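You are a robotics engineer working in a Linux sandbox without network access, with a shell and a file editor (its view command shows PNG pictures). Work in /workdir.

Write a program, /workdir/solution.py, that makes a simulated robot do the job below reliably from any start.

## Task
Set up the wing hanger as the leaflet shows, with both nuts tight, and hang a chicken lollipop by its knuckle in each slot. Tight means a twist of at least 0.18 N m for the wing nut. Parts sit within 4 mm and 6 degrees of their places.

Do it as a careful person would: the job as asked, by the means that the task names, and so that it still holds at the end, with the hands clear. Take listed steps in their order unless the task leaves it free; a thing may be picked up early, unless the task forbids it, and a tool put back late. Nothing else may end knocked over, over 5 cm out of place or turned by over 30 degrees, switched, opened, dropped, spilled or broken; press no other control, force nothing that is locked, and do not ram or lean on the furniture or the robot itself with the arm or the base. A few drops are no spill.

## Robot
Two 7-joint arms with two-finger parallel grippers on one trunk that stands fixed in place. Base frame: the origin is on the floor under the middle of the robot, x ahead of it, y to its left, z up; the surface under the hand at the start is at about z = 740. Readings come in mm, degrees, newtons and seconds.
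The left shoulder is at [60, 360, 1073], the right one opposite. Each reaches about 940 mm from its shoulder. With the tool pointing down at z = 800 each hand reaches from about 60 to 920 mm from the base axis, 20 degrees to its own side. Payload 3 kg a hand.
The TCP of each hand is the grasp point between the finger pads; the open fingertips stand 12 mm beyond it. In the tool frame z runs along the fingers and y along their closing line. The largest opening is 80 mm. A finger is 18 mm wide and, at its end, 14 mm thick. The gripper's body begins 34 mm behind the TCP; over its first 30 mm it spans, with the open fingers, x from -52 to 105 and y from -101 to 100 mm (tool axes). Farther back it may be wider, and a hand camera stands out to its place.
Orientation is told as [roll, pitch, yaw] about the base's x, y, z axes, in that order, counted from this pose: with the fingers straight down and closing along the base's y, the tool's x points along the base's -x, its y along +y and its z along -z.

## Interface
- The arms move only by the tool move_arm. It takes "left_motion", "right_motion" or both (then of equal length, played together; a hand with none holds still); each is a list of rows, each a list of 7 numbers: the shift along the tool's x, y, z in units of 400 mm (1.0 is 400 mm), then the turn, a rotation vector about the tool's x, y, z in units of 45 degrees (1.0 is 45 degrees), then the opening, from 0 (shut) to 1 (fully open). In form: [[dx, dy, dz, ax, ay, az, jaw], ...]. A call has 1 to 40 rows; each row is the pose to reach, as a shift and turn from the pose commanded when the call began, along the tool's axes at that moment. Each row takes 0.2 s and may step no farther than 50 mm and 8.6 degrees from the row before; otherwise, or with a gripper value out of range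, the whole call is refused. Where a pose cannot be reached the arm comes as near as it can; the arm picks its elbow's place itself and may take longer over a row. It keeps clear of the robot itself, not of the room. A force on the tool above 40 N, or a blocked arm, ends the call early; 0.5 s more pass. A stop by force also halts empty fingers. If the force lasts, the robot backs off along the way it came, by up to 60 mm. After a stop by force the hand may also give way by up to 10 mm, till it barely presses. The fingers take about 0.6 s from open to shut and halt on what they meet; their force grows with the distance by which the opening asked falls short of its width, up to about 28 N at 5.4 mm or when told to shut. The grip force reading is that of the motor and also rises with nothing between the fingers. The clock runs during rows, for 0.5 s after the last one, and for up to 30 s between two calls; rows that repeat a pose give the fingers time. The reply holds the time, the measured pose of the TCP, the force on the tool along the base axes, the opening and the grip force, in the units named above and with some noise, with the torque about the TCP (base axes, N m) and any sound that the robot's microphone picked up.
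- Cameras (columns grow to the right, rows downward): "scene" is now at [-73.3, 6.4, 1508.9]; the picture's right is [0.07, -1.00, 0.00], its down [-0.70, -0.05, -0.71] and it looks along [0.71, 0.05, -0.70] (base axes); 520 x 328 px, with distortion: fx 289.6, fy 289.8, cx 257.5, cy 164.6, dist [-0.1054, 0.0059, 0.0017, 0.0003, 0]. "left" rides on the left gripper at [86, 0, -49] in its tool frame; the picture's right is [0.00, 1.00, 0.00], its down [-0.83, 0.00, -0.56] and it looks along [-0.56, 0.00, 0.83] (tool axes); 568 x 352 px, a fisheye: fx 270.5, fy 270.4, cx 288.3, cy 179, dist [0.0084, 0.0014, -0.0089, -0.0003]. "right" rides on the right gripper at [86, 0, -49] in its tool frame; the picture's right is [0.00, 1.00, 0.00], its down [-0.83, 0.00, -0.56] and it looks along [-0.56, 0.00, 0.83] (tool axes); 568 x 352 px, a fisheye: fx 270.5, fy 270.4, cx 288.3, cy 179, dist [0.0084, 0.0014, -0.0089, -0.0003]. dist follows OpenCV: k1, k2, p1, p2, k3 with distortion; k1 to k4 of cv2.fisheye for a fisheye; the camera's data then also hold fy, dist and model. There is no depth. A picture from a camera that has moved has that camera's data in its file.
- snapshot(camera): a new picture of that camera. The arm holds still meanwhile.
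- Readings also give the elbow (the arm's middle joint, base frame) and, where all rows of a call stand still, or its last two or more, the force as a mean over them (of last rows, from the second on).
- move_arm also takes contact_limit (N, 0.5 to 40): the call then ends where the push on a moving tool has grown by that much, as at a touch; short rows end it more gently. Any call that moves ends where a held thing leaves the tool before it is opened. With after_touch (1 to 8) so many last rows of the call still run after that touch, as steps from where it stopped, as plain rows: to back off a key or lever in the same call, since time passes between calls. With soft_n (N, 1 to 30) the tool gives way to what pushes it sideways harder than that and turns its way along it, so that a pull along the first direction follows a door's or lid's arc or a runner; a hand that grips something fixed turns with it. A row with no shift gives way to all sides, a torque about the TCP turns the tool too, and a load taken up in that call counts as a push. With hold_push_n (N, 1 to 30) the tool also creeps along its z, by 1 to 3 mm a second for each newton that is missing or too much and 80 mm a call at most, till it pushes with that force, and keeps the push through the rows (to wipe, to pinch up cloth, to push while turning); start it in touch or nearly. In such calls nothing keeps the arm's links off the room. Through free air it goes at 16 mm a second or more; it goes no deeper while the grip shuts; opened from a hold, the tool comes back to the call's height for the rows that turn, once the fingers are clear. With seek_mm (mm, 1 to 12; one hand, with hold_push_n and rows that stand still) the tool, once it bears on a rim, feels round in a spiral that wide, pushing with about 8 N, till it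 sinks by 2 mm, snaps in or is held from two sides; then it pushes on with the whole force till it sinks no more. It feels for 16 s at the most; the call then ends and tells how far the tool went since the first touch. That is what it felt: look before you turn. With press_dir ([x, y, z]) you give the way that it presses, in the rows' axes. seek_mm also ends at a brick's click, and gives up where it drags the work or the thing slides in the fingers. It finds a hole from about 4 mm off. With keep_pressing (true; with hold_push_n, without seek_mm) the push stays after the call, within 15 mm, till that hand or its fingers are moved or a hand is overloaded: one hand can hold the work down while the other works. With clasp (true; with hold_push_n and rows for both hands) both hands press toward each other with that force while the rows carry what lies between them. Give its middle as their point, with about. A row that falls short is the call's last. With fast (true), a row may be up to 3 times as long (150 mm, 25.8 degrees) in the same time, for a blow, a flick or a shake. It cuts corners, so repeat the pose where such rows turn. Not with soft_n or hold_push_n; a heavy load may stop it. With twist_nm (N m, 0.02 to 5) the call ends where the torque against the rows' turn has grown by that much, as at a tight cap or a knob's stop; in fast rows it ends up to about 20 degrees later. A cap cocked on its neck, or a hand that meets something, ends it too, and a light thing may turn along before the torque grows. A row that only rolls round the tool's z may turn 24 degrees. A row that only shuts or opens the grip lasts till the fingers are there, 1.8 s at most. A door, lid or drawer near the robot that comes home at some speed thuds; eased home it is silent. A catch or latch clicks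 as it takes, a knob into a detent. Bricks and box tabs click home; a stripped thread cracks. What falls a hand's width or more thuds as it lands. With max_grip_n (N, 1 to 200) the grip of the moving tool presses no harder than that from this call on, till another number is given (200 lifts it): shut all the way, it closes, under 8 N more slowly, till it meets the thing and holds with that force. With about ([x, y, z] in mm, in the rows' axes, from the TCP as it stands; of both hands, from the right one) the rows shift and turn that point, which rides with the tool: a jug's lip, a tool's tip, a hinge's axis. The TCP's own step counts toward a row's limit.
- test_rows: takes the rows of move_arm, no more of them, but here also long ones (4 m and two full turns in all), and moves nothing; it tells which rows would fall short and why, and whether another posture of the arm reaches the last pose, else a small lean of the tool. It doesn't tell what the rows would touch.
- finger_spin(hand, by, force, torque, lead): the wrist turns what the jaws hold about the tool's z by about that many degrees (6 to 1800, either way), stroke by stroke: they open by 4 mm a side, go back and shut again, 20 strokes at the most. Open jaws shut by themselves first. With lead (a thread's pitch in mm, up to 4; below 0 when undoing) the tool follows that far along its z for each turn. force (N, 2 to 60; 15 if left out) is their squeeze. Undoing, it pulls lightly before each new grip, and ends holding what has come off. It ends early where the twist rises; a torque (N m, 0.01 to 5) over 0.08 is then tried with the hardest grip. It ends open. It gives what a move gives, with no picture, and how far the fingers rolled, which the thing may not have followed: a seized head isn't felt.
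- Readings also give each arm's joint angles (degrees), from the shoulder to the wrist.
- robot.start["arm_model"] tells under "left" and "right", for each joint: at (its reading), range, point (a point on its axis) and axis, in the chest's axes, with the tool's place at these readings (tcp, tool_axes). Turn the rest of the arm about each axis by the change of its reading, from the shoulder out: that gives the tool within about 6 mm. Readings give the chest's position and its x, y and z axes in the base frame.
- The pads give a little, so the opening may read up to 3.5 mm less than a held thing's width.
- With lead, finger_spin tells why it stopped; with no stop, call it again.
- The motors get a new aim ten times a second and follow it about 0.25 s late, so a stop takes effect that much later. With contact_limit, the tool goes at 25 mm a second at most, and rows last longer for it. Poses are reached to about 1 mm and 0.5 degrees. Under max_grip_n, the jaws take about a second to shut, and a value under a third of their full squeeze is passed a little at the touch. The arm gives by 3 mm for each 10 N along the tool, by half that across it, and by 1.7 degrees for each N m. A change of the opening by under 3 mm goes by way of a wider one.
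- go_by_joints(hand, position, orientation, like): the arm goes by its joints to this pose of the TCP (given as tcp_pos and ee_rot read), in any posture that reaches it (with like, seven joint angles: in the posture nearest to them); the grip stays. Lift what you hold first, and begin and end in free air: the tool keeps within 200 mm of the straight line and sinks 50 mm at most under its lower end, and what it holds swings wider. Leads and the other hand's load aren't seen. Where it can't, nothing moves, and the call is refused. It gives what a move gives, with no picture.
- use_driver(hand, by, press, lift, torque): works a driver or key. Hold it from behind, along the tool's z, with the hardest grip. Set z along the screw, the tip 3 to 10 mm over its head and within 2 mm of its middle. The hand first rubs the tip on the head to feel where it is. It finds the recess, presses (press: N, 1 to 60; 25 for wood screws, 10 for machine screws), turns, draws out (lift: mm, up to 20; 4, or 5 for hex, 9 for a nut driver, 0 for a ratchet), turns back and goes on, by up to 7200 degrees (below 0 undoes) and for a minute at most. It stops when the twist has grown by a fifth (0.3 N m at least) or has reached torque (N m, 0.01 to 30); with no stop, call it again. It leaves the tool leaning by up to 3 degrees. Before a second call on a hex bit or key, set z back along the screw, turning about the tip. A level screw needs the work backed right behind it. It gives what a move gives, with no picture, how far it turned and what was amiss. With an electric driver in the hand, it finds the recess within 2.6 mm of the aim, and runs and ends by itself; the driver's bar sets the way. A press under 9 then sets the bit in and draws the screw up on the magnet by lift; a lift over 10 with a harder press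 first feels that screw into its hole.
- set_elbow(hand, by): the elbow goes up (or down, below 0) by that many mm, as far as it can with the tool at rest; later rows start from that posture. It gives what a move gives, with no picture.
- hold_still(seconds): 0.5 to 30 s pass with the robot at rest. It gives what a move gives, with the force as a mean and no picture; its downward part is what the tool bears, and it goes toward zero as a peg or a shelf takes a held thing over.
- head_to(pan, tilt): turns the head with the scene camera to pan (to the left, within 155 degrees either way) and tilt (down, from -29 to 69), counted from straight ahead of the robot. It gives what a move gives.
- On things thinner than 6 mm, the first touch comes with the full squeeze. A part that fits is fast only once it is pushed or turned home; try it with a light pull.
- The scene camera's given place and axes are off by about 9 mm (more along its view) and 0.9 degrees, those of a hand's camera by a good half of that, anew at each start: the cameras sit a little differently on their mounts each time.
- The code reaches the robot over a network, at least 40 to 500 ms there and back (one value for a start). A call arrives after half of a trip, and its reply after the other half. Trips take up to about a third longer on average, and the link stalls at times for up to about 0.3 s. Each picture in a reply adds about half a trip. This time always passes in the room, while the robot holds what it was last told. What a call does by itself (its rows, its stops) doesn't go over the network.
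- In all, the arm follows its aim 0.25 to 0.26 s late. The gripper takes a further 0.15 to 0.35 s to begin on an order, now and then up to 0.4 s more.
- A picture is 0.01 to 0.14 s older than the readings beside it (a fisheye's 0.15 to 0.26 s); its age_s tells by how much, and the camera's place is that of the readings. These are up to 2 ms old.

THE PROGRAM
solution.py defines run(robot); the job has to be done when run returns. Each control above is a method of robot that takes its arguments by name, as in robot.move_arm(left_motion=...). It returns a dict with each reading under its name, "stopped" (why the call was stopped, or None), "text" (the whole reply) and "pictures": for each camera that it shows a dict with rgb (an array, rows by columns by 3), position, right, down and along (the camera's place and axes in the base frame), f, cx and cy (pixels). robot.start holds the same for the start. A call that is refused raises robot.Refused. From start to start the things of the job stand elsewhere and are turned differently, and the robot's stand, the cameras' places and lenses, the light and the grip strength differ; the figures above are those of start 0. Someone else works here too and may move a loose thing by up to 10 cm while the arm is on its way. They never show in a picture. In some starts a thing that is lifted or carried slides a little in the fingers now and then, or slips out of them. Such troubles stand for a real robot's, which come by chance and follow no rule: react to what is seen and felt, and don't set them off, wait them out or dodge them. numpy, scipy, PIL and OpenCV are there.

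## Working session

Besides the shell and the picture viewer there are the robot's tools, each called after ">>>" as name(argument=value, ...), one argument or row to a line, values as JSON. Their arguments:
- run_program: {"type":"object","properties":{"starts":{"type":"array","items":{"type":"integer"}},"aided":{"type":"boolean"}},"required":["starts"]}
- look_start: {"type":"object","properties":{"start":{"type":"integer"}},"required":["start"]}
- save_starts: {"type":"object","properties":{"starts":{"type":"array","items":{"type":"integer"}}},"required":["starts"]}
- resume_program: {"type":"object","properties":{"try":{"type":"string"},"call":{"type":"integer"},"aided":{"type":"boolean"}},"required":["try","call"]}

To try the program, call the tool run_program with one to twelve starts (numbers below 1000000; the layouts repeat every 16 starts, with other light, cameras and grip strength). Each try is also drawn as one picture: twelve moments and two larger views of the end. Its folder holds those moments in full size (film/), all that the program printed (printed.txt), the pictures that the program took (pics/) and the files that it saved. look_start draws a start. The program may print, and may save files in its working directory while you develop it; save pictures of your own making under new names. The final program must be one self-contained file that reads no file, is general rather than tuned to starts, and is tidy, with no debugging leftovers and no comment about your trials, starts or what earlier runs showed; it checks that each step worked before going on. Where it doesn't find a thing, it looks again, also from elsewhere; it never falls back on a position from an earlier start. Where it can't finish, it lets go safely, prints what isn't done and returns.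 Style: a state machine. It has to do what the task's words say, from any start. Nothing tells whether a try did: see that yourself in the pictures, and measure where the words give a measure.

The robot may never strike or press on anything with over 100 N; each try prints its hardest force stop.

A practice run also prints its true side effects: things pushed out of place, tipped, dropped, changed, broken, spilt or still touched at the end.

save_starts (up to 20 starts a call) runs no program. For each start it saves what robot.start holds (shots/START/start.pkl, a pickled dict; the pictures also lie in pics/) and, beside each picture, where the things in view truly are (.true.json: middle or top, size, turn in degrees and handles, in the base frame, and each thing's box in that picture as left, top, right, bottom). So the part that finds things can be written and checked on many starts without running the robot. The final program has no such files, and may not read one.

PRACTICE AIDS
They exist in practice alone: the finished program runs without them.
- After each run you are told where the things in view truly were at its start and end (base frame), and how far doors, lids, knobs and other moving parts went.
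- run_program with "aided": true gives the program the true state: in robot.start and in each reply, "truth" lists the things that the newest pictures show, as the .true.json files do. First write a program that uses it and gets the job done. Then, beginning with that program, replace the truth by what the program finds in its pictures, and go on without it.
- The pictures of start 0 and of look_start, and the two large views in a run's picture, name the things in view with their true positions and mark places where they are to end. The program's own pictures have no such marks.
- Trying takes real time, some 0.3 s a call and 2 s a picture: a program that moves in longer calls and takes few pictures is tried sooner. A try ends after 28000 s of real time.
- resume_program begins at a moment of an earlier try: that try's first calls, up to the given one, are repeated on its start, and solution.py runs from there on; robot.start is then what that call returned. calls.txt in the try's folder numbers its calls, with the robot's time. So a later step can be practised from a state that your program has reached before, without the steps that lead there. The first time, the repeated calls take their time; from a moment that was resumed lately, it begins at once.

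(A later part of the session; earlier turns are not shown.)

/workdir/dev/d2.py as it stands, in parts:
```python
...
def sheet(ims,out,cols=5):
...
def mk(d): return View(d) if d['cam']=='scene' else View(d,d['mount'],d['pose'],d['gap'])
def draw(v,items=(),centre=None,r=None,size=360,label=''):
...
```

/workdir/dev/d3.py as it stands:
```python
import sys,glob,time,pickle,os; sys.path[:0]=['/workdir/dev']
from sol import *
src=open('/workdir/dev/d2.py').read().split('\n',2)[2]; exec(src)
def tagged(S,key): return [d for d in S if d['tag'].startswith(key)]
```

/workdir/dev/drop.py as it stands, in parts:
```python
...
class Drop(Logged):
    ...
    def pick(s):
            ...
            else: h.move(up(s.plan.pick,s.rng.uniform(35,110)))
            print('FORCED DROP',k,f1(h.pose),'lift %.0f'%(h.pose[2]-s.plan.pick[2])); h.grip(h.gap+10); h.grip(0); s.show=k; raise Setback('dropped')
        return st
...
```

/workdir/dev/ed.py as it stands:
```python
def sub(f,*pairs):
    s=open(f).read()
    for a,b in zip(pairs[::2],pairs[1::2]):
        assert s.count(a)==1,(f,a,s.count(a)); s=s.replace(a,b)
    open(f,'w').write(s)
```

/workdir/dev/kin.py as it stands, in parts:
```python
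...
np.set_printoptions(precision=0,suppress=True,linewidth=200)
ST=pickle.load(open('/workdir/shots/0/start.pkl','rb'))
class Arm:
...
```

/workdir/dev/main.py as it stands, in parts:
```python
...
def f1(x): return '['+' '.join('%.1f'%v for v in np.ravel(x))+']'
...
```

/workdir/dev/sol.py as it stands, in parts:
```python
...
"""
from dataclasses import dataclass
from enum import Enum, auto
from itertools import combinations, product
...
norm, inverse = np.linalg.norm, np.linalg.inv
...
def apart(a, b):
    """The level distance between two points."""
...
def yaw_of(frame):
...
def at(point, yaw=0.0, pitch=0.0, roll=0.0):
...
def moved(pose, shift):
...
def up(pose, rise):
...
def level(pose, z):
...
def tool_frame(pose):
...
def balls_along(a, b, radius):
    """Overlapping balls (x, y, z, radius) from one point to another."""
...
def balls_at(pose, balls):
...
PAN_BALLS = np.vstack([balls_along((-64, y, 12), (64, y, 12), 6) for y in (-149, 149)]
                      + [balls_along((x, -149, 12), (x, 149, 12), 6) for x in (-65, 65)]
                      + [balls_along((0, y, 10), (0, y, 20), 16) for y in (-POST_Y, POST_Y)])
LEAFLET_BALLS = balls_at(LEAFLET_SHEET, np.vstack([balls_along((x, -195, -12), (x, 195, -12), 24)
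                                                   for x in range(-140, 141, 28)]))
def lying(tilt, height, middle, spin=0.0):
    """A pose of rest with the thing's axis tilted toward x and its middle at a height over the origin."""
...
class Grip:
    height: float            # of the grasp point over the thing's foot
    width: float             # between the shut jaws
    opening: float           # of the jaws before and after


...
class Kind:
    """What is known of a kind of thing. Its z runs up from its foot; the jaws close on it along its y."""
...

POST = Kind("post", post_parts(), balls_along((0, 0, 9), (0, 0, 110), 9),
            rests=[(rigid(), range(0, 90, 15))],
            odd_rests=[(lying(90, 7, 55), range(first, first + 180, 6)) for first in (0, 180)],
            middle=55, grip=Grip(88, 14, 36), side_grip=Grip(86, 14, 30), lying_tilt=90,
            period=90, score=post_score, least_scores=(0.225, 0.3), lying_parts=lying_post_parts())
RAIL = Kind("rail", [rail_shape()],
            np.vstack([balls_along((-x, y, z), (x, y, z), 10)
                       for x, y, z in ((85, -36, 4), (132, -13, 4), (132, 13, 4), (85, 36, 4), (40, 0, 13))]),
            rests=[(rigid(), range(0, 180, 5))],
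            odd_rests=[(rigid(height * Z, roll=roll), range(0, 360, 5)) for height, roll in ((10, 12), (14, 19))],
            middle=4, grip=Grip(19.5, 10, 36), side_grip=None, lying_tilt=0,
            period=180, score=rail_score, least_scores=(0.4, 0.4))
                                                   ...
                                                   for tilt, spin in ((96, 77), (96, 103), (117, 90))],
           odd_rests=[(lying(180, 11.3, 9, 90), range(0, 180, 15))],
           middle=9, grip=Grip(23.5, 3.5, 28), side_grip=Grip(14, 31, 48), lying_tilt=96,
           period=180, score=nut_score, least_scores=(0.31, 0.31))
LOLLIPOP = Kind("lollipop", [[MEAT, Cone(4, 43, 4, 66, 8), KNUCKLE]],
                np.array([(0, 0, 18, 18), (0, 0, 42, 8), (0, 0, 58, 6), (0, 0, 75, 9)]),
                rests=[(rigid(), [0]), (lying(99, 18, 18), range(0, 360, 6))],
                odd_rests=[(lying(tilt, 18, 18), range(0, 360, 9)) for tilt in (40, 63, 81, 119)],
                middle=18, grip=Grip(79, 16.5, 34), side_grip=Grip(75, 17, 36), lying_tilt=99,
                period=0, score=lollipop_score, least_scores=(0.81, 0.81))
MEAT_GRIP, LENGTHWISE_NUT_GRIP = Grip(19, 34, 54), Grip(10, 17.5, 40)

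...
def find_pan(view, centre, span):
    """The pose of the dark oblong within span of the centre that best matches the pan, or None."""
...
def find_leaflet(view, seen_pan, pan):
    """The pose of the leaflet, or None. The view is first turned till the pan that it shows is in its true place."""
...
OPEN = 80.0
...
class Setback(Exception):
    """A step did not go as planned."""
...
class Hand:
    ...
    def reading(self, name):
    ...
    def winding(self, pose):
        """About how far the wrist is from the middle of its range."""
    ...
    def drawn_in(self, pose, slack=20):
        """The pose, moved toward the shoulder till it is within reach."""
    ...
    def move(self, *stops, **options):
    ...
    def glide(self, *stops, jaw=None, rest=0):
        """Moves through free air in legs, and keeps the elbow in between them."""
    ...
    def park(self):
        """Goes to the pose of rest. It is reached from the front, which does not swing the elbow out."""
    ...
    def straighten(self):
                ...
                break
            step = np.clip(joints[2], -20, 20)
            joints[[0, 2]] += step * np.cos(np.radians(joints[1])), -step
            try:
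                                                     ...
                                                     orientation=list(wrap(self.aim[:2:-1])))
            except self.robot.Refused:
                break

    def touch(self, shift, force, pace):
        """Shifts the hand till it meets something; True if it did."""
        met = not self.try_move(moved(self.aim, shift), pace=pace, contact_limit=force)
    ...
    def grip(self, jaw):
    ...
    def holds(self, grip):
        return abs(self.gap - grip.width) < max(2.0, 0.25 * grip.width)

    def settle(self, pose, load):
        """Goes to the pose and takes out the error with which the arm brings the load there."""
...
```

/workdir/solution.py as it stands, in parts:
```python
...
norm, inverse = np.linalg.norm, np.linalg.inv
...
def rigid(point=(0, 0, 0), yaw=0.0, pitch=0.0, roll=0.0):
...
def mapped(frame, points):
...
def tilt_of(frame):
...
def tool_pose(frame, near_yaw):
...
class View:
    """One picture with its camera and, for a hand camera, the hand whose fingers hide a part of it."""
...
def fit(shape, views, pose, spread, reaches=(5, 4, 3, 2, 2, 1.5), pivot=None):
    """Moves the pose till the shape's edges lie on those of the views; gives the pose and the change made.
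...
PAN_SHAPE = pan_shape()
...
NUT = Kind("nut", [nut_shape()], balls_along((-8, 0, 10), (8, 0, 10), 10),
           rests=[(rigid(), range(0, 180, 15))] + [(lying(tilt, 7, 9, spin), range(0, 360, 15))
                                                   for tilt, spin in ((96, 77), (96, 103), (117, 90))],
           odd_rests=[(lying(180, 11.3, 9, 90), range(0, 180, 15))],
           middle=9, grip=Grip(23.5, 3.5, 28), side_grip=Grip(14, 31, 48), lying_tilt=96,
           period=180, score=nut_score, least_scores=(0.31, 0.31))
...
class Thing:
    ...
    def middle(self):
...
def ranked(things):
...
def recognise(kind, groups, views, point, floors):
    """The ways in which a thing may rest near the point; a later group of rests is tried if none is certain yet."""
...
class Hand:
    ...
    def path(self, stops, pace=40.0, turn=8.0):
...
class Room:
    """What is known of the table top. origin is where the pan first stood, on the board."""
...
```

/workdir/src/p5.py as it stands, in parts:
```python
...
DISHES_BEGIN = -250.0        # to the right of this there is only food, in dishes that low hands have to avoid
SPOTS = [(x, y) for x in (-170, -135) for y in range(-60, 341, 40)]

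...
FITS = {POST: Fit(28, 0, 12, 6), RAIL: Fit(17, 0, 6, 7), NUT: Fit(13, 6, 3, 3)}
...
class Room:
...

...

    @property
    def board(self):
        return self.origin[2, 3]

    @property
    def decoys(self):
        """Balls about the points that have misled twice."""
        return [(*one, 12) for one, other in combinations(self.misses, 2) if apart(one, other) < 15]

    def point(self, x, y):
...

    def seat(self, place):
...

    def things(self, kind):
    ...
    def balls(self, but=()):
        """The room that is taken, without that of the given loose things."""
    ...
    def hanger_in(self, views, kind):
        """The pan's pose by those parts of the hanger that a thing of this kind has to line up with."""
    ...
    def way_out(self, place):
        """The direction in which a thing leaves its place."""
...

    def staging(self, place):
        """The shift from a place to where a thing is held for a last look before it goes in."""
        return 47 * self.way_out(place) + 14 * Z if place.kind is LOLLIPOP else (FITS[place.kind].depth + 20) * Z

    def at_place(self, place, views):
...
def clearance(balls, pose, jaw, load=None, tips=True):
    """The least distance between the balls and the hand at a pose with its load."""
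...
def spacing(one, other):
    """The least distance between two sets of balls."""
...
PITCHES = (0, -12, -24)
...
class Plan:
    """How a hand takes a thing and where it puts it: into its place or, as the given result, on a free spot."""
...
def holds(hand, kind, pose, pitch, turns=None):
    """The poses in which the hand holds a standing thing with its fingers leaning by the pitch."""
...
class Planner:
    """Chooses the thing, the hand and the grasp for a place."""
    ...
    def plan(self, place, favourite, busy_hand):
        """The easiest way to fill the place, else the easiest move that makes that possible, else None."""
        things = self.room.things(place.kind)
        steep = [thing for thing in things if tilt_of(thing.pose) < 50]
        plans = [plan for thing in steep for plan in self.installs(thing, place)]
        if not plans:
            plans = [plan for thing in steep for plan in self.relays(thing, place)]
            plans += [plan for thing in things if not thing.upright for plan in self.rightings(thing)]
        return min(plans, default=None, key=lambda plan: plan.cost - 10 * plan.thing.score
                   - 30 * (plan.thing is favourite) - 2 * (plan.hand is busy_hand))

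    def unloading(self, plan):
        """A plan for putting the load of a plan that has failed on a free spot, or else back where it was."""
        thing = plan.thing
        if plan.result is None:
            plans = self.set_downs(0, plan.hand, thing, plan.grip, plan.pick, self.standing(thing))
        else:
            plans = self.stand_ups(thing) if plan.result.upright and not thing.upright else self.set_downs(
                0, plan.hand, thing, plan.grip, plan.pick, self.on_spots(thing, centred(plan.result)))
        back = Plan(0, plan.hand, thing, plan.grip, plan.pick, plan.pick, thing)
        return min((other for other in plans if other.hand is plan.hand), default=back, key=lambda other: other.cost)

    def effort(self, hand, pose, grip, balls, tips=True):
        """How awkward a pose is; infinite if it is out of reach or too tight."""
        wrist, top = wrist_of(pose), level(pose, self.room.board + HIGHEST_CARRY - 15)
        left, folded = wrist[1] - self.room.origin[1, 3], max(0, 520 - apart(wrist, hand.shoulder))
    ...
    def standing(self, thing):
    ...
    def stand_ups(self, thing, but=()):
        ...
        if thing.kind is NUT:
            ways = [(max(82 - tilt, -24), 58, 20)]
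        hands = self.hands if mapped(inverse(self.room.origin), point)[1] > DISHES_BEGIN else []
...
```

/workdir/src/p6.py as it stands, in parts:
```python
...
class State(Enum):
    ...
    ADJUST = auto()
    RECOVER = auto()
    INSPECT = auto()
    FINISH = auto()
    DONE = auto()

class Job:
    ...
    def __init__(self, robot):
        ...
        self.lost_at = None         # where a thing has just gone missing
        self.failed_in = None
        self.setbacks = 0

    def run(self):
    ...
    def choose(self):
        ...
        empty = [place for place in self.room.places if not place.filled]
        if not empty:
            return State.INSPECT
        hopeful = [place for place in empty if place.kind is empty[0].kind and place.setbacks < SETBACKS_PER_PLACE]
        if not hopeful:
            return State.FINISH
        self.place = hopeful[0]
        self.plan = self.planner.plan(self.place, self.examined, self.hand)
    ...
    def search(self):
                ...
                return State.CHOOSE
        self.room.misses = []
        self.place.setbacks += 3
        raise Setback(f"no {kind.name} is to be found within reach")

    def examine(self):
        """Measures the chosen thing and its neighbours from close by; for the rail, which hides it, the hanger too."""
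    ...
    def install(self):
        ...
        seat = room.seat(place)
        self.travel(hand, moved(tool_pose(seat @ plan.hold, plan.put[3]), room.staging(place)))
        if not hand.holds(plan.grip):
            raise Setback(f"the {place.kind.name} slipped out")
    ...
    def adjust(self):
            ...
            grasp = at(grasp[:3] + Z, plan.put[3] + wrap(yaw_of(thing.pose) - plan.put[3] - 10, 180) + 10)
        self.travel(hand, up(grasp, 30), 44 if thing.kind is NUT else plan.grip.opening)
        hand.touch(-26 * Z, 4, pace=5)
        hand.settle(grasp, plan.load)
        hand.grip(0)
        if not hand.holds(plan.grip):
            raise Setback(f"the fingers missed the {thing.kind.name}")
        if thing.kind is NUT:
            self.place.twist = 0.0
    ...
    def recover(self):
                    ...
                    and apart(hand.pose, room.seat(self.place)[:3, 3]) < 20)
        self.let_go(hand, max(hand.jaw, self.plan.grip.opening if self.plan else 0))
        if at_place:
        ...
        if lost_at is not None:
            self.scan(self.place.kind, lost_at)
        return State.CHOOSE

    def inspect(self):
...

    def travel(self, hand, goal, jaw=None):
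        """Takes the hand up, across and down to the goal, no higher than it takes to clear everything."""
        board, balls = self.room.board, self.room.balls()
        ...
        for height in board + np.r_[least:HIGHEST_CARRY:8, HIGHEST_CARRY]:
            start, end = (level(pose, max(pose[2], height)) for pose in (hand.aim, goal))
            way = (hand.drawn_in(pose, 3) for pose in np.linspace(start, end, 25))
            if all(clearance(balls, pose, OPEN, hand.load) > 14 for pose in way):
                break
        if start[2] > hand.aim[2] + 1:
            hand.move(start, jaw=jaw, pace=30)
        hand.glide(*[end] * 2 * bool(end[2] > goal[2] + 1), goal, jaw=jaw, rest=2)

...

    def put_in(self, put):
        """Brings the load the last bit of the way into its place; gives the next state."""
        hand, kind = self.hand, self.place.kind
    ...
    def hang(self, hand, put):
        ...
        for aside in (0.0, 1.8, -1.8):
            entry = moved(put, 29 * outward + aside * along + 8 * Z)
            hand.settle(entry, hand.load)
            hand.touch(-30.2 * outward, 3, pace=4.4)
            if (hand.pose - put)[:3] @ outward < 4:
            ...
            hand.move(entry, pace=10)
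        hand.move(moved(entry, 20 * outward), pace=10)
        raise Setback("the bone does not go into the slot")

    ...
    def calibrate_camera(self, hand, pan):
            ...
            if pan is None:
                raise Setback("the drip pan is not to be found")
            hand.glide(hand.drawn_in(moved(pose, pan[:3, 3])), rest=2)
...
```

```bash
cd /workdir && cp dev/final_037.py solution.py && cat > dev/una.py <<'EOF'
"""Dev-only: rebuilds views from the pictures of an unaided try."""
import sys,json; sys.path[:0]=['/workdir/dev']
from d3 import *
def load(d):
    out={}
    for f in sorted(glob.glob(d+'/pics/*.png')):
        n=os.path.basename(f)[:-4]
        if n.startswith('000') or 'scene' in n: continue
        p=json.load(open(f[:-4]+'.json')); p['rgb']=np.array(Image.open(f).convert('RGB')); p['cam']=n[4:]
        C=np.eye(4); C[:3,:3]=np.array([p['right'],p['down'],p['along']]).T; C[:3,3]=p['position']
        M=np.eye(4); M[:3,:3]=np.array([[0,1,0],[-.829,0,-.559],[-.559,0,.829]]).T; M[:3,3]=(86,0,-49)
        p['pose']=tool_pose(C@inverse(M),0); p['gap']=80; out[int(n[:3])]=p
    return out
def calibrate(P,pan):
    for side in ('right','left'):
        D=[p for p in P.values() if p['cam']==side]; V=[View(p,np.zeros(6),p['pose'],80) for p in D[:7]]
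        pan,ch=fit(PAN_SHAPE,V,pan,[20,20,10,0,0,5,10,10,10,1,1,1],(16,12,8,5,3,2,2,1.5))
        for p in D: p['mount']=ch[6:]
    return pan
EOF
cat > dev/x3.py <<'EOF'
from una import *
P=load('/workdir/runs/038_start110'); pan=calibrate(P,rigid((680,10,750))); print(pan[:3,3])
r=Room(); r.origin=r.pan=pan; ims=[]
for a,b,span,close in ((350,352,170,0),(355,357,170,0),(364,367,40,1),(393,395,170,0),(398,400,40,1),(405,407,170,0)):
    V=[mk(P[a]),mk(P[b])]; c=np.array([449,223,750.])
    T=ranked(recognise(NUT,[NUT.rests,NUT.odd_rests],V,c,[750,740]))
    print(a,[(round(float(t.score),2),int(tilt_of(t.pose)),t.middle.round()) for t in T[:4]])
    F=[]
    for t in T:
        pose=t.pose
        for _ in range(2): pose,_=fit(t.shape,V,pose,[4,4,4,15,15,15],pivot=rigid(mapped(pose,9*Z)))
        F.append(Thing(NUT,pose,NUT.score(V,pose)))
    F=ranked(F); print('    free',[(round(float(t.score),2),int(tilt_of(t.pose)),int(t.direction),t.middle.round()) for t in F[:4]])
    ims+=[draw(V[0],[],c,30,240),draw(V[0],[(NUT.shape,T[0].pose)],c,30,240),draw(V[0],[(NUT.shape,F[0].pose)],c,30,240)]
sheet(ims,'a.png',6)
EOF
cd dev && python3 x3.py
```

```text
[679.5  10.8 749.9]
350 [(0.24, 93, array([451., 230., 743.])), (0.2, 174, array([449., 225., 747.])), (0.17, 95, array([451., 230., 748.])), (0.17, 178, array([445., 227., 761.]))]
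    free [(0.23, 163, -56, array([445., 227., 759.])), (0.19, 160, -58, array([451., 225., 748.])), (0.18, 88, 128, array([453., 230., 742.])), (0.16, 91, 134, array([452., 230., 747.]))]
355 [(0.31, 177, array([451., 223., 750.])), (0.26, 99, array([450., 227., 748.])), (0.26, 173, array([449., 228., 760.])), (0.25, 96, array([447., 229., 758.]))]
    free [(0.35, 167, 268, array([451., 223., 747.])), (0.22, 103, 135, array([449., 227., 750.])), (0.18, 125, 143, array([452., 223., 746.])), (0.18, 106, 140, array([448., 228., 760.]))]
364 [(0.35, 120, array([459., 224., 747.])), (0.27, 113, array([445., 214., 757.])), (0.2, 177, array([447., 220., 750.])), (0.2, 97, array([460., 232., 747.]))]
    free [(0.36, 121, -7, array([458., 224., 748.])), (0.25, 120, -18, array([449., 217., 754.])), (0.21, 177, 261, array([447., 221., 749.])), (0.16, 97, 70, array([459., 231., 747.]))]
393 [(0.32, 0, array([449., 223., 750.])), (0.27, 99, array([449., 227., 746.])), (0.24, 93, array([451., 226., 745.])), (0.22, 97, array([446., 227., 758.]))]
    free [(0.32, 1, -13, array([448., 224., 750.])), (0.3, 104, 128, array([450., 227., 745.])), (0.22, 90, 133, array([452., 226., 743.])), (0.14, 159, -45, array([454., 225., 740.]))]
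398 [(0.25, 0, array([449., 224., 750.])), (0.24, 96, array([454., 221., 745.])), (0.18, 176, array([446., 227., 752.])), (0.16, 124, array([457., 224., 748.]))]
    free [(0.27, 5, -135, array([449., 224., 750.])), (0.25, 96, -134, array([454., 221., 745.])), (0.15, 173, -57, array([446., 227., 753.])), (0.14, 126, 12, array([458., 224., 748.]))]
405 [(0.22, 98, array([449., 227., 747.])), (0.22, 94, array([447., 228., 757.])), (0.21, 98, array([446., 227., 758.])), (0.2, 94, array([452., 226., 746.]))]
    free [(0.27, 103, 130, array([449., 227., 748.])), (0.22, 91, 133, array([453., 226., 745.])), (0.2, 93, 138, array([448., 229., 757.])), (0.19, 159, -62, array([451., 224., 747.]))]
```

View /workdir/v/a.png

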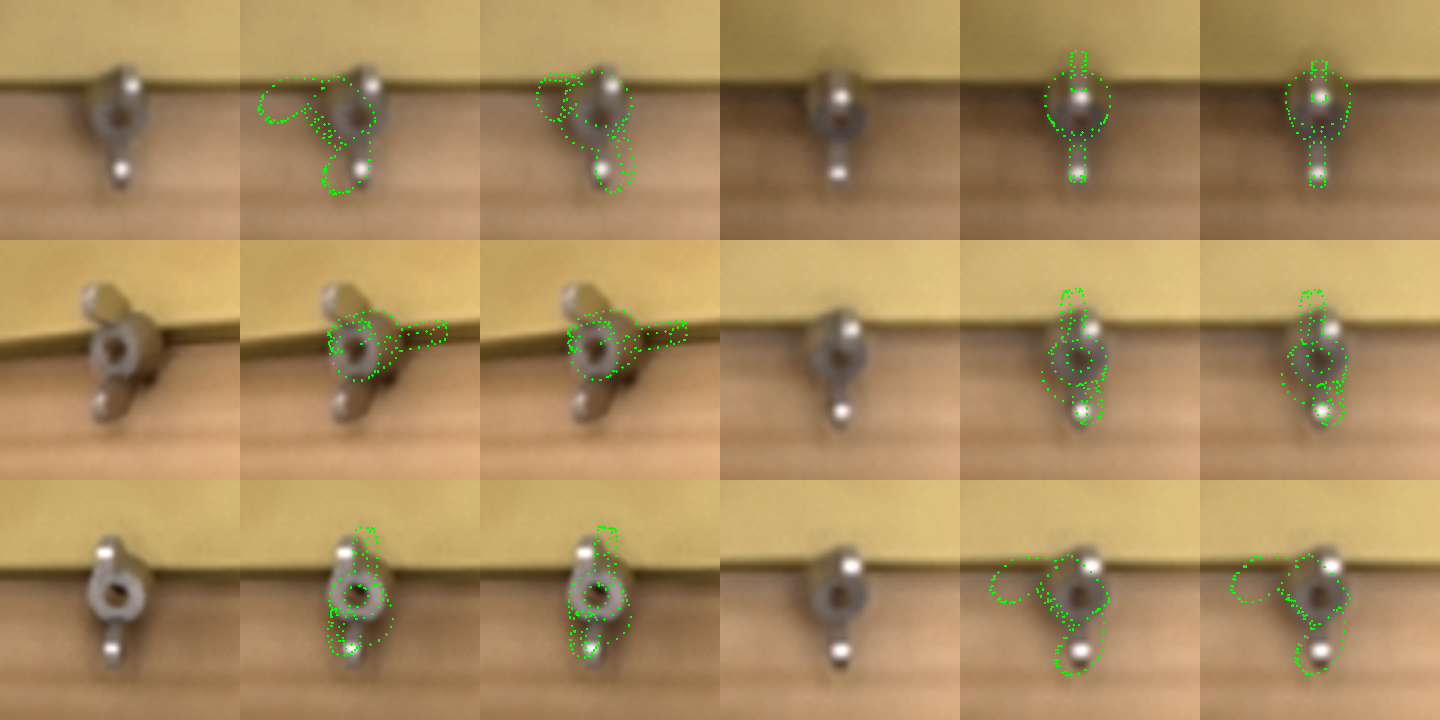

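```bash
cd /workdir && cat > dev/x4.py <<'EOF'
from una import *
P=load('/workdir/runs/038_start110'); pan=calibrate(P,rigid((680,10,750)))
LEAN=[(lying(tilt,11,9,spin),range(0,360,20)) for tilt,spin in product((20,40,60,140),(0,45,90,135))]+[(lying(tilt,11,9,spin),range(0,360,20)) for tilt,spin in product((85,115),(0,45,135))]
ims=[]
for a,b,span,close in ((350,352,170,0),(355,357,170,0),(364,367,40,1),(393,395,170,0),(398,400,40,1),(405,407,170,0)):
    V=[mk(P[a]),mk(P[b])]; c=np.array([449,223,750.]); t0=time.time()
    T=ranked(recognise(NUT,[LEAN],V,c,[750,740]))
    print(a,'%.1fs'%(time.time()-t0),[(round(float(t.score),2),int(tilt_of(t.pose)),int(t.direction),t.middle.round()) for t in T[:4]])
    ims+=[draw(V[0],[(NUT.shape,T[0].pose)],c,30,200)]
sheet(ims,'a.png',6)
EOF
cd dev && python3 x4.py
```

```text
350 7.7s [(0.39, 56, -179, array([450., 223., 752.])), (0.25, 144, -49, array([455., 222., 751.])), (0.22, 146, 46, array([451., 226., 761.])), (0.09, 141, 55, array([457., 228., 752.]))]
355 8.3s [(0.44, 56, -179, array([450., 224., 752.])), (0.39, 45, 179, array([450., 224., 751.])), (0.3, 137, -68, array([454., 220., 751.])), (0.22, 116, -77, array([454., 215., 750.]))]
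364 7.5s [(0.4, 136, 0, array([455., 222., 750.])), (0.4, 51, 179, array([450., 223., 752.])), (0.39, 62, -179, array([451., 223., 752.])), (0.16, 83, 105, array([444., 233., 761.]))]
393 8.6s [(0.45, 56, 179, array([450., 223., 751.])), (0.41, 44, -179, array([450., 223., 751.])), (0.32, 136, 74, array([454., 228., 750.])), (0.29, 85, 134, array([448., 228., 750.]))]
398 8.3s [(0.47, 49, 178, array([450., 224., 751.])), (0.27, 36, -177, array([449., 223., 755.])), (0.24, 142, -1, array([453., 224., 756.])), (0.16, 144, -2, array([450., 223., 760.]))]
405 8.1s [(0.31, 138, 71, array([454., 228., 752.])), (0.26, 142, 47, array([456., 225., 749.])), (0.2, 132, 88, array([448., 230., 751.])), (0.16, 141, 53, array([450., 224., 763.]))]
```

View /workdir/v/a.png

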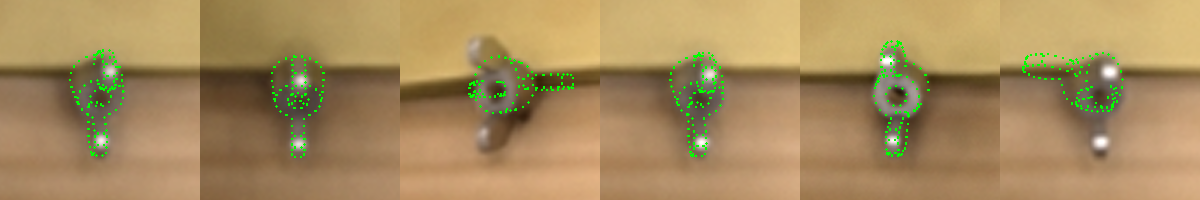

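```bash
cd /workdir && cp -r src /tmp/src_037 && grep -n "width" dev/mock1.py dev/lab.py dev/drop.py dev/main.py | head; cat build.py; python3 - <<'EOF'
import sys; sys.path.insert(0,'dev')
from ed import sub
sub('src/p1.py','from dataclasses import dataclass\n','from copy import copy\nfrom dataclasses import dataclass\n')
sub('src/p3.py',
'    width: float             # between the shut jaws\n','    gaps: tuple              # the least and the most that the shut jaws may read\n',
'grip=Grip(88, 14, 36), side_grip=Grip(86, 14, 30)','grip=Grip(88, (10.5, 17.5), 36), side_grip=Grip(86, (10.5, 17.5), 30)',
'Grip(19.5, 10, 36)','Grip(19.5, (7.5, 12.5), 36)',
'grip=Grip(23.5, 3.5, 28), side_grip=Grip(14, 31, 48)','grip=Grip(23.5, (1.5, 5.5), 28), side_grip=Grip(14, ANY_PART_OF_NUT, 48)',
'grip=Grip(79, 16.5, 34), side_grip=Grip(75, 17, 36)','grip=Grip(79, (12.5, 20.5), 34), side_grip=Grip(75, (12.5, 21), 36)',
'Grip(19, 34, 54), Grip(10, 17.5, 40)','Grip(19, (25.5, 42.5), 54), Grip(10, ANY_PART_OF_NUT, 40)',
'POST = Kind("post"','ANY_PART_OF_NUT = (1.5, 39)  # a lying nut may roll over between the closing jaws\nPOST = Kind("post"',
'odd_rests=[(lying(180, 11.3, 9, 90), range(0, 180, 15))],','odd_rests=[(lying(180, 11.3, 9, 90), range(0, 180, 15)), (lying(51, 11.5, 9), range(0, 360, 15))],')
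sub('src/p4.py',
'        return abs(self.gap - grip.width) < max(2.0, 0.25 * grip.width)\n','        return grip.gaps[0] < self.gap < grip.gaps[1]\n',
'''            step = np.clip(joints[2], -20, 20)
''','''            drift, step = joints[2], np.clip(joints[2], -20, 20)
''',
'''            except self.robot.Refused:
                break
''','''            except self.robot.Refused:
                break
            if abs(self.reading("joint angles")[2] - drift) < 1:
                break
''')
sub('src/p5.py',
'''    def staging(self, place):
''','''    def way_in(self, place):
        """The points by which a thing is brought round the pan; what falls in under the rail can't be got back."""
        points = {NUT: [(-110, place.pose[1, 3], 0)], LOLLIPOP: [(np.sign(place.pose[0, 3]) * 85, -185, 0)]}
        return [mapped(self.pan, point) for point in points.get(place.kind, [])]

    def staging(self, place):
''',
'''        return 47 * self.way_out(place) + 14 * Z if place.kind is LOLLIPOP else (FITS[place.kind].depth + 20) * Z
''','''        if place.kind is LOLLIPOP:
            return SLOT_APPROACH * self.way_out(place) + 14 * Z
        return (FITS[place.kind].depth + 20) * Z
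''',
'SPOTS = [','SLOT_APPROACH = 47.0\nSPOTS = [',
'''        things = self.room.things(place.kind)
        steep = [thing for thing in things if tilt_of(thing.pose) < 50]
        plans = [plan for thing in steep for plan in self.installs(thing, place)]
        if not plans:
            plans = [plan for thing in steep for plan in self.relays(thing, place)]
            plans += [plan for thing in things if not thing.upright for plan in self.rightings(thing)]
        return min(plans, default=None, key=lambda plan: plan.cost - 10 * plan.thing.score
                   - 30 * (plan.thing is favourite) - 2 * (plan.hand is busy_hand))
''','''        things = self.room.things(place.kind)
        plans = self.ways(things, place) or [plan for thing in things for plan in self.clearings(thing, place)]
        return min(plans, default=None, key=lambda plan: plan.cost - 10 * plan.thing.score
                   - 30 * (plan.thing is favourite) - 2 * (plan.hand is busy_hand))

    def ways(self, things, place):
        steep = [thing for thing in things if tilt_of(thing.pose) < 45]
        return ([plan for thing in steep for plan in self.installs(thing, place)]
                or [plan for thing in steep for plan in self.relays(thing, place)]
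                + [plan for thing in things if not thing.upright for plan in self.rightings(thing)])

    def clearings(self, thing, place):
        """Moves of the standing lollipops that leave the hand no room at the thing, the nearest one first."""
        near = [other for other in self.room.things(LOLLIPOP)
                if other is not thing and other.upright and apart(other.middle, thing.middle) < 150]
        cleared = copy(self.room)
        cleared.loose = [other for other in cleared.loose if other not in near]
        for other in near if near and Planner(cleared, self.hands).ways([thing], place) else []:
            results = [result for result in self.standing(other) if apart(result.middle, thing.middle) > 170]
            for cost, hand, _, pick in self.picks(other, PITCHES, self.room.balls(but=[other])):
                cost += 0.3 * apart(other.middle, thing.middle)
                yield from self.set_downs(cost, hand, other, LOLLIPOP.grip, pick, results)
''',
'ways = [(max(82 - tilt, -24), 58, 20)]','ways = [(np.clip(82 - tilt, -24, 10), 58, 20)]')
sub('src/p6.py',
'    RECOVER = auto()\n','    RECOVER = auto()\n    DRAW_FORWARD = auto()\n    PUSH_BACK = auto()\n',
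'''        self.failed_in = None
        self.setbacks = 0
''','''        self.drawn_from = None      # where the hanger belongs, while it is drawn forward
        self.failed_in = None
        self.setbacks = 0
''',
'''        if not empty:
            return State.INSPECT
        hopeful = [place for place in empty if place.kind is empty[0].kind and place.setbacks < SETBACKS_PER_PLACE]
        if not hopeful:
            return State.FINISH
''','''        hopeful = [place for place in empty if place.kind is empty[0].kind and place.setbacks < SETBACKS_PER_PLACE]
        if not hopeful:
            return State.PUSH_BACK if self.drawn_from is not None else State.FINISH if empty else State.INSPECT
''',
'''        self.room.misses = []
        self.place.setbacks += 3
''','''        self.room.misses = []
        if self.room.rail.filled and self.drawn_from is None:
            return State.DRAW_FORWARD
        self.place.setbacks += 3
''',
'''        self.travel(hand, moved(tool_pose(seat @ plan.hold, plan.put[3]), room.staging(place)))
''','''        goal = moved(tool_pose(seat @ plan.hold, plan.put[3]), room.staging(place))
        self.travel(hand, goal, via=room.way_in(place) if apart(hand.aim, goal) > 120 else [])
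''',
'''        self.travel(hand, up(grasp, 30), 44 if thing.kind is NUT else plan.grip.opening)
        hand.touch(-26 * Z, 4, pace=5)
        hand.settle(grasp, plan.load)
        hand.grip(0)
        if not hand.holds(plan.grip):
            raise Setback(f"the fingers missed the {thing.kind.name}")
''','''        self.take_again(plan, grasp, 44 if thing.kind is NUT else plan.grip.opening)
''',
'''            self.scan(self.place.kind, lost_at)
        return State.CHOOSE
''','''            self.scan(self.plan.thing.kind, lost_at)
        return State.CHOOSE

    def draw_forward(self):
        """Slides the hanger toward the robot as far as there is room, to get at what may have fallen behind it."""
        room, hanger = self.room, balls_at(self.room.pan, PAN_BALLS)
        print(f"{self.place.name}: looking behind the hanger for a {self.place.kind.name}")
        self.drawn_from, shift = room.pan, np.zeros(3)
        while norm(shift) < 115 and all(spacing(hanger + [*shift, 0], thing.balls) > 15 for thing in room.loose
                                        if mapped(inverse(room.pan), thing.middle)[0] < -70):
            shift -= 5 * room.pan[:3, 0]
        self.slide_hanger(shift)
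        return State.CHOOSE

    def push_back(self):
        """Slides the hanger back to where it stood."""
        self.slide_hanger(self.drawn_from[:3, 3] - self.room.pan[:3, 3])
        if apart(self.drawn_from[:3, 3], self.room.pan[:3, 3]) > 10:
            raise Setback("the hanger is not back where it stood")
        self.drawn_from = None
        return State.CHOOSE
''',
'''    def travel(self, hand, goal, jaw=None):
''','''    def travel(self, hand, goal, jaw=None, via=()):
''',
'''            start, end = (level(pose, max(pose[2], height)) for pose in (hand.aim, goal))
            way = (hand.drawn_in(pose, 3) for pose in np.linspace(start, end, 25))
            if all(clearance(balls, pose, OPEN, hand.load) > 14 for pose in way):
                break
''','''            start, end = (level(pose, max(pose[2], height)) for pose in (hand.aim, goal))
            corners = [hand.drawn_in(at((*point[:2], end[2]), *end[3:]), 3) for point in via]
            way = np.vstack([np.linspace(a, b, 25) for a, b in zip([start, *corners], [*corners, end])])
            if all(clearance(balls, hand.drawn_in(pose, 3), OPEN, hand.load) > 14 for pose in way):
                break
''',
'hand.glide(*[end] * 2 * bool(end[2] > goal[2] + 1), goal, jaw=jaw, rest=2)','hand.glide(*corners, *[end] * 2 * bool(end[2] > goal[2] + 1), goal, jaw=jaw, rest=2)',
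'''    def put_in(self, put):
''','''    def take_again(self, plan, grasp, opening):
        """Takes hold of a thing on the hanger in the way in which it was put there."""
        hand = self.use(plan.hand)
        self.travel(hand, up(grasp, 30), opening)
        hand.touch(-26 * Z, 4, pace=5)
        hand.settle(grasp, plan.load)
        hand.grip(0)
        if not hand.holds(plan.grip):
            raise Setback(f"the fingers missed the {plan.thing.kind.name}")

    def slide_hanger(self, shift):
        """Slides the whole hanger over the board by the rail's handle."""
        room, plan = self.room, self.room.rail.plan
        hand = self.use(plan.hand)
        room.pan = room.hanger_in(self.look_twice(hand, room.pan[:3, 3], room.board + 190), NUT)
        self.take_again(plan, tool_pose(room.seat(room.rail) @ plan.hold, plan.put[3]), plan.grip.opening)
        start = hand.pose
        hand.touch(shift * [1, 1, 0], 18, pace=4)
        room.pan = rigid((hand.pose - start)[:3] * [1, 1, 0]) @ room.pan
        self.let_go(hand, plan.grip.opening)
        room.pan = room.hanger_in(self.look_twice(hand, room.pan[:3, 3], room.board + 190), NUT)

    def put_in(self, put):
''',
'''            entry = moved(put, 29 * outward + aside * along + 8 * Z)
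''','''            entry = moved(put, SLOT_APPROACH * outward + aside * along + 8 * Z)
''',
'hand.touch(-30.2 * outward, 3, pace=4.4)','hand.touch(-(SLOT_APPROACH + 1.2) * outward, 3, pace=4.4)',
'''        hand.move(moved(entry, 20 * outward), pace=10)
''','')
sub('src/p5.py','''    @property
    def decoys(self):
''','''    @property
    def rail(self):
        return next(place for place in self.places if place.kind is RAIL)

    @property
    def decoys(self):
''')
EOF
python3 build.py; awk 'length>120' dev/sol.py; cat dev/mock1.py
```

```text
dev/mock1.py:5:np.set_printoptions(precision=0,suppress=True,linewidth=200)
dev/mock1.py:53:            s.r[h+'_finger_gap']=s.job.plan.grip.width*ok
"""Joins src/p1..p6 into one file."""
import re,sys
parts=[re.sub(r'^from p\d import \*\n+','',open(f'/workdir/src/p{k}.py').read(),flags=re.M).strip('\n') for k in range(1,7)]
open(sys.argv[1] if len(sys.argv)>1 else '/workdir/dev/sol.py','w').write('\n\n\n'.join(parts)+'\n')
"""Logic test: kinematic robot, perception replaced by truth."""
import sys,pickle,json,glob,time; sys.path[:0]=['/workdir/dev']
import sol,kin; from sol import *
ARM={h:kin.Arm(h) for h in('left','right')}
np.set_printoptions(precision=0,suppress=True,linewidth=200)
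K={'hanger post':(POST,58.5),'slotted rail':(RAIL,11),'wing nut':(NUT,10),'chicken lollipop':(LOLLIPOP,42)}
class World:
    class Refused(Exception): pass
    def __init__(s,k,spin=0,drop=None):
        s.start=pickle.load(open(f'/workdir/shots/{k}/start.pkl','rb')); s.r=dict(s.start); A={}; s.drop=drop; s.lifts=0
        for f in glob.glob(f'/workdir/shots/{k}/pics/*.true.json'):
            d=json.load(open(f))
            for t in (d if isinstance(d,list) else d.get('things',d)): A[tuple(t['centre'])]=t
        s.things=[]; s.pan=rigid(np.mean([t['centre'] for t in A.values() if 'post' in t['name']],0)+[10,-215,-58])
        for t in A.values():
            if t['name'] in K:
                kind,h=K[t['name']]; p=rigid(t['centre'],t['yaw']+(spin-90 if t['tilt']>20 else 0),t['tilt'] if t['tilt']>20 else 0)@rigid((0,0,-h)); s.things.append(Thing(kind,p,1))
        s.held={}; s.notes=[]; s.pics=s.calls=0; s.strokes=0; s.tq=0; s.minc=99; s.ey=(0,); s.lo=999; s.q={h:np.array(s.r[h+'_joint angles']) for h in ARM}; s.lim=(999,); s.gbj=[]
    def go_by_joints(s,hand,position,orientation,like):
        F=tool_frame(at(position,*orientation[::-1])); A=ARM[hand]; q=A.step(np.array(like),F); q0=s.q[hand]; s.calls+=1
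        s.gbj.append((s.calls,int(max(norm(A.fk(x)[0][:3,3]-F[:3,3]) for x in np.linspace(q0,q,7))),int(position[2]))); s.q[hand]=q; s.r=dict(s.r); s.r[hand+'_joint angles']=list(q); s.r['time']+=2; return s.r
    def head_to(s,**k): return s.r
    def snapshot(s,camera): s.pics+=1; return {'pictures':{camera:None}}
    def move_arm(s,**k):
        h='left' if 'left_motion' in k else 'right'; rows=np.array(k[h+'_motion']); assert 1<=len(rows)<=40; H=[x for x in s.job.hands if x.side==h][0]; s.calls+=1
        F=tool_frame(at(s.r[h+'_tcp_pos'],*s.r[h+'_ee_rot'][::-1])); L=F; stop=None; s.r=dict(s.r); yaw=H.aim[3]; jaw=rows[-1,6]*80; held=s.held.get(h)
        for r in rows:
            G=F@nudge(np.r_[r[:3]*400,r[3:6]*45]); D=inverse(L)@G; L=G; s.r['time']+=.2
            rv=Rotation.from_matrix(D[:3,:3]).as_rotvec(degrees=True); assert norm(D[:3,3])<=50 and (norm(rv)<=8.6 or norm(rv[:2])<.01 and norm(rv)<=24),(D,rv)
            p=tool_pose(G,yaw); yaw=p[3]
            s.q[h]=ARM[h].step(ARM[h].step(s.q[h],G@nudge(np.r_[-D[:3,3]/2,-rv/2]),n=1),G,n=1); P=ARM[h].fk(s.q[h])[1]; s.r[h+'_joint angles']=list(s.q[h]); s.r[h+'_elbow']=list(P[3])
            m=np.minimum(s.q[h]-ARM[h].R[:,0],ARM[h].R[:,1]-s.q[h]); s.lim=min(s.lim,(int(m.min()),h[0],int(m.argmin())+1,s.calls))
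            if h=='left': s.ey=max(s.ey,(int(P[3,1]),int(P[4,1]-s.pan[1,3]),s.calls,str(p))); s.lo=min(s.lo,int(P[3,1]))
            if H.slack(p)<0 or abs(H.winding(p))>158: s.notes.append('REACH %s %s %d %d'%(h,p,H.slack(p),H.winding(p)))
            if held: held[0].pose=G@held[1]
            if held and s.drop==s.lifts and p[2]>900:
                s.drop=None; t=held[0]; rest=(t.kind.odd_rests if t.kind in(POST,NUT) else t.kind.rests)[-1][0]; t.pose=rigid((s.pan[0,3]-130,p[1],750),77)@rest; held=None; s.held[h]=None; s.r[h+'_finger_gap']=0; stop='the held thing left the tool'; break
            o=[t.balls for t in s.things if not(held and t is held[0]) and not (s.job.plan and apart(t.middle,p)<70 and t.kind is s.job.plan.thing.kind and min(norm(t.balls[:,:3]-p[:3],axis=1))<25 or apart(t.middle,p)<10)]
            c=clearance(np.vstack(o),p,max(jaw,s.r[h+'_finger_gap'] if held else 0),tips=p[2]<850)
            if c<0: s.notes.append('HIT %s %s %d'%(h,p,c))
            if 'contact_limit' in k and D[2,3]!=0 and G[2,3]<F[2,3]-1:
                if held:
                    t=held[0]; q=t.pose[:3,3]-s.pan[:3,3]; floor={POST:4,RAIL:104,NUT:114,LOLLIPOP:40}[t.kind] if abs(q[0])<35 and abs(q[1])<130 else None
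                    if (q[2]<=floor if floor else t.bottom<=750): stop='touch'; break
            if 'twist_nm' in k and s.strokes>12: stop='twist'; break
        s.r[h+'_ft_torque']=[0,0,0]
        if 'twist_nm' in k and held: s.strokes+=1; held[0].pose[2,3]=max(858,held[0].pose[2,3]-.5); held[1]=inverse(G)@held[0].pose; s.tq=.1
        elif held and s.strokes>12: s.tq+=.025; s.r[h+'_ft_torque']=[0,0,s.tq]
        if jaw==0 and not held and not stop and H.jaw>0:
            t=min(s.things,key=lambda t:min(norm(t.balls[:,:3]-p[:3],axis=1)-t.balls[:,3])); ok=min(norm(t.balls[:,:3]-p[:3],axis=1)-t.balls[:,3])<9
            if ok: s.held[h]=[t,inverse(G)@t.pose]
            if p[2]<860: s.strokes=0; s.lifts+=1
            s.r[h+'_finger_gap']=s.job.plan.grip.width*ok
        elif jaw>0:
            s.r[h+'_finger_gap']=jaw
            if held:
                t=held[0]; s.held[h]=None
                if 20<tilt_of(t.pose)<65: t.pose=rigid((*t.middle[:2],750),33)
        s.r[h+'_tcp_pos']=list(p[:3]); s.r[h+'_ee_rot']=list(p[3:][::-1]); s.r['text']=''; s.r['stopped']=stop; s.r['time']+=.9; return s.r
def go(k,spin=0,drop=None,verbose=False):
    w=World(k,spin,drop)
    class V:
        def __init__(s,pic,mount=None,pose=None,gap=0): s.tool=None if pose is None else tool_frame(pose)
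    V.eye=np.array([0,0,3000.]); sol.View=V; sol.find_pan=lambda *a:w.pan; sol.find_leaflet=lambda *a:w.pan@rigid((150,0,-10),10)
    sol.fit=lambda shape,views,pose,spread,*a,**k:(pose,np.zeros(len(spread))); sol.likeness=lambda *a:np.ones(1)
    sol.detect=lambda kind,groups,views,c,span,taken,floors,close:[Thing(t.kind,t.pose.copy(),1) for t in w.things if t.kind is kind and np.abs(t.middle-c)[:2].max()<span and t.bottom<765 and (norm(taken[:,:3]-t.middle,axis=1)>taken[:,3]+3).all()]
    sol.Room.at_place=lambda r,pl,views:next((Thing(t.kind,r.seat(pl)) for t in w.things if t.kind is pl.kind and norm(t.pose[:3,3]-r.seat(pl)[:3,3])<8),None)
    log=[]
    class J(Job):
        def pick(s):
            p=s.plan; log.append('%s%s%s(%d,%d>%d,%d)'%(p.hand.side[0].upper(),p.thing.kind.name[0],'' if not p.result else '~relay' if p.thing.upright else '~stand' if p.result.upright else '~lay',*p.pick[3:5],*p.put[3:5])); return super().pick()
        def search(s): log.append('SEARCH'); return super().search()
    t0=time.time(); w.job=J(w); out=sys.stdout; import io; sys.stdout=io.StringIO()
    try: w.job.run()
    finally: txt=sys.stdout.getvalue(); sys.stdout=out
    print(k,spin,w.pan[:2,3],'%ds %d calls %d pics cpu %d'%(w.r['time'],w.calls,w.pics,time.time()-t0),' '.join(l for l in log if verbose or '~' in l or 'S' in l),'' if txt.startswith('The hanger') else txt[:300],w.notes[:3] or '',len(w.notes) or '','\n     elbow',w.lo,w.ey,'wall-elbow',int(w.pan[1,3]+600-w.ey[0]),'limit',w.lim,'gbj',len(w.gbj),sorted(w.gbj,key=lambda g:-g[1])[:2])
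if __name__=='__main__':
    for k in eval(sys.argv[1]): go(*(k if isinstance(k,tuple) else (k,)),verbose=len(sys.argv)>2)
```

```bash
cd /workdir && python3 - <<'EOF'
import sys; sys.path.insert(0,'dev')
from ed import sub
sub('src/p6.py','self.let_go(hand, max(hand.jaw, self.plan.grip.opening if self.plan else 0))','self.let_go(hand, hand.jaw or min(hand.gap + 24, OPEN))')
sub('dev/mock1.py','s.job.plan.grip.width*ok','np.mean(s.job.plan.grip.gaps)*ok')
EOF
python3 build.py; (python3 dev/mock1.py "list(range(0,16))" > /tmp/mock.txt 2>&1 &) ; for d in runs/037_start104 runs/037_start107 runs/038_start111; do awk '/snapshot/{if($1-p>35) print p, $1, $2; p=$1}' $d/calls.txt | tr '\n' ';'; echo; done
cat > dev/stub_res.py <<'EOF'
import sys, traceback; sys.path.insert(0,'/workdir/dev')
import main as m, res
def run(robot):
    out=sys.stdout; sys.stdout=open('log.txt','w',buffering=1)
    try: j=m.run(robot,res.Res); print('undone',[p.name for p in j.room.places if not p.filled][:2],'setbacks',j.setbacks,file=out)
    except Exception: traceback.print_exc(file=sys.stdout); print('CRASH',file=out)
    sys.stdout=out
EOF
cat > dev/res.py <<'EOF'
"""Dev-only: goes on from a set-up hanger and lets lollipops go near it, to exercise the recovery."""
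import main,json,pickle,una; from main import *
class Res(Logged):
    def __init__(s,robot):
        s.cfg=json.load(open('/workdir/dev/res.json')); old=pickle.load(open('/workdir/shots/0/start.pkl','rb'))
        robot.start={**old,**robot.start}
        super().__init__(robot); s.todo=list(s.cfg['drops']); s.now=None
    def calibrate(s):
        c=s.cfg; r=s.room; P=una.load('/workdir/runs/'+c['try']); pan=una.calibrate(P,rigid((*c['pan'],750)))
        for h in s.hands: h.mount=next(p['mount'] for p in P.values() if p['cam']==h.side); h.park()
        f=sorted(una.glob.glob('/workdir/runs/'+c['try']+'/pics/*scene.png'))[1]; p=json.load(open(f[:-4]+'.json')); p['rgb']=np.array(una.Image.open(f).convert('RGB')); v=View(p)
        r.leaflet=balls_at(find_leaflet(v,find_pan(v,TABLE_MIDDLE,330),pan),LEAFLET_BALLS); r.origin=r.pan=pan
        r.holder=balls_along(r.point(-45,215),r.point(25,215),24)
        for p in r.places[:5]: p.filled=p.inspected=True
        h=s.hands[1]; seat=r.seat(r.rail); put=min(holds(h,RAIL,seat,0),key=lambda q:abs(h.winding(q)))
        r.rail.plan=Plan(0,h,Thing(RAIL,seat),RAIL.grip,put,put,hold=inverse(seat)@tool_frame(put))
        s.slots=r.places[5:]; r.places=r.places[:5]; ZONES[:]=[(-170,0),(50,0)]; r.tidy=lambda:None
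        return State.SURVEY
    def survey(s):
        for z in FIRST_LOOKS[LOLLIPOP][:s.cfg.get('zones',4)]: s.scan(LOLLIPOP,s.room.point(*z))
        s.stock=s.room.loose; s.room.loose=[]; s.leaf=s.room.leaflet; return State.CHOOSE
    def nxt(s):
        r=s.room; s.now=s.todo.pop(0); r.places.append(s.slots[s.now[0]]); s.dropped=False; s.drawn_from=None
        s.stock.sort(key=lambda t:-t.middle[1]); r.loose=[s.stock.pop(0)]; r.leaflet=np.vstack([s.leaf]+[t.balls for t in s.stock])
    def choose(s):
        if s.now and s.dropped and not s.cfg['recover']: s.room.places.pop()
        st=super().choose() if s.now else State.INSPECT
        if st in(State.INSPECT,State.FINISH) and s.todo:
            s.room.places=[p for p in s.room.places if p.filled]; s.nxt(); return State.CHOOSE
        return st
    def put_in(s,put):
        if not s.dropped and s.now[1] is not None:
            s.dropped=True; h=s.hand; o=s.room.way_out(s.place); h.move(moved(put,s.now[1]*o+s.now[2]*Z),rest=2)
            print('FORCED DROP',s.now,f1(h.pose)); h.grip(h.gap+10); h.grip(0); raise Setback('dropped')
        return super().put_in(put)
    def after(s,n):
        super().after(n); o=s.room.origin[:3,3]
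        if n in('draw_forward','push_back'): print('   pan now',f1(s.room.pan[:3,3]-o),'%.1f'%yaw_of(s.room.pan),[(t['name'],t['centre'],t['yaw'],t['tilt']) for t in s.robot.truth if t['name'] in('drip pan','slotted rail')])
        if n in('recover','search'):
            print('   true',[(f1(np.array(t['centre'])-o),t['yaw'],t['tilt']) for t in s.robot.truth if 'lolli' in t['name'] and t['centre'][1]>o[1]-165 and t['centre'][2]<825])
            print('   seen',[(f1(mapped(t.pose,42*Z)-o),int(t.direction),int(tilt_of(t.pose)),round(float(t.score),2)) for t in s.room.things(LOLLIPOP)])
EOF
```

```text
214 287 532.1;309 382 692.7;
236 347 706.0;372 442 894.7;
225 298 595.9;370 455 883.8;
```

```bash
cd /workdir && cp dev/stub_res.py solution.py && echo '{"try":"037_start104","pan":[680,60],"recover":false,"drops":[[0,47,8],[2,47,8],[3,58,90],[1,47,14],[4,47,8],[6,47,14],[7,58,90]]}' > dev/res.json
```

```text
(no output)
```

>>> resume_program(
  try="037_start104",
  call=384,
  aided=true,
)

```text
start 104: the program ran to its end; ended at 1183 s after 291 calls; force stops 0; side effects: none; picture: runs/041_start104/film.png
truly, at the start (base frame, mm): hanger post middle [635.0, 275.0, 808.0], turned -90.0 degrees; hanger post middle [705.0, 275.0, 808.0], turned -90.0 degrees; slotted rail middle [530.0, 100.0, 761.0], turned -90.0 degrees; chicken lollipop middle [440.0, -234.0, 782.0], turned -1.0 degrees; chicken lollipop middle [587.0, -250.0, 796.0], turned -90.0 degrees; chicken lollipop middle [654.0, -250.0, 796.0], turned -90.0 degrees; chicken lollipop middle [734.0, -333.0, 788.0], turned -77.0 degrees; chicken lollipop middle [503.0, -206.0, 796.0], turned -179.0 degrees; chicken lollipop middle [587.0, -120.0, 792.0], turned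 101.0 degrees; chicken lollipop middle [654.0, -180.0, 796.0], turned -90.0 degrees; chicken lollipop middle [721.0, -180.0, 796.0], turned -90.0 degrees; wing nut middle [424.0, 278.0, 750.0], turned 81.0 degrees; wing nut middle [570.0, 381.0, 760.0], turned -168.0 degrees; steel dish middle [620.0, -215.0, 756.0], turned -90.0 degrees; brown drumette middle [770.0, -388.0, 758.0], turned -176.0 degrees; yellow prep board middle [620.0, 60.0, 755.0], turned -90.0 degrees
truly, at the end (base frame, mm): hanger post middle [680.0, -65.0, 812.0], turned -90.0 degrees; hanger post middle [680.0, 186.0, 812.0], turned -92.0 degrees; slotted rail middle [680.0, 61.0, 865.0], turned -90.0 degrees; chicken lollipop middle [537.0, 130.0, 764.0], turned 178.0 degrees; chicken lollipop middle [594.0, -9.0, 792.0], turned -90.0 degrees; chicken lollipop middle [525.0, 40.0, 764.0], turned -91.0 degrees; chicken lollipop middle [733.0, -333.0, 788.0], turned -79.0 degrees; chicken lollipop middle [803.0, 84.0, 775.0], turned -174.0 degrees; chicken lollipop middle [806.0, 132.0, 776.0], turned 88.0 degrees; chicken lollipop middle [805.0, 39.0, 776.0], turned -100.0 degrees; chicken lollipop middle [765.0, -9.0, 792.0], turned -15.0 degrees; wing nut middle [647.0, -40.0, 761.0], turned -1.0 degrees; wing nut middle [680.0, 186.0, 870.0], turned -108.0 degrees; steel dish middle [620.0, -215.0, 756.0], turned -90.0 degrees
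undone [] setbacks 7
```

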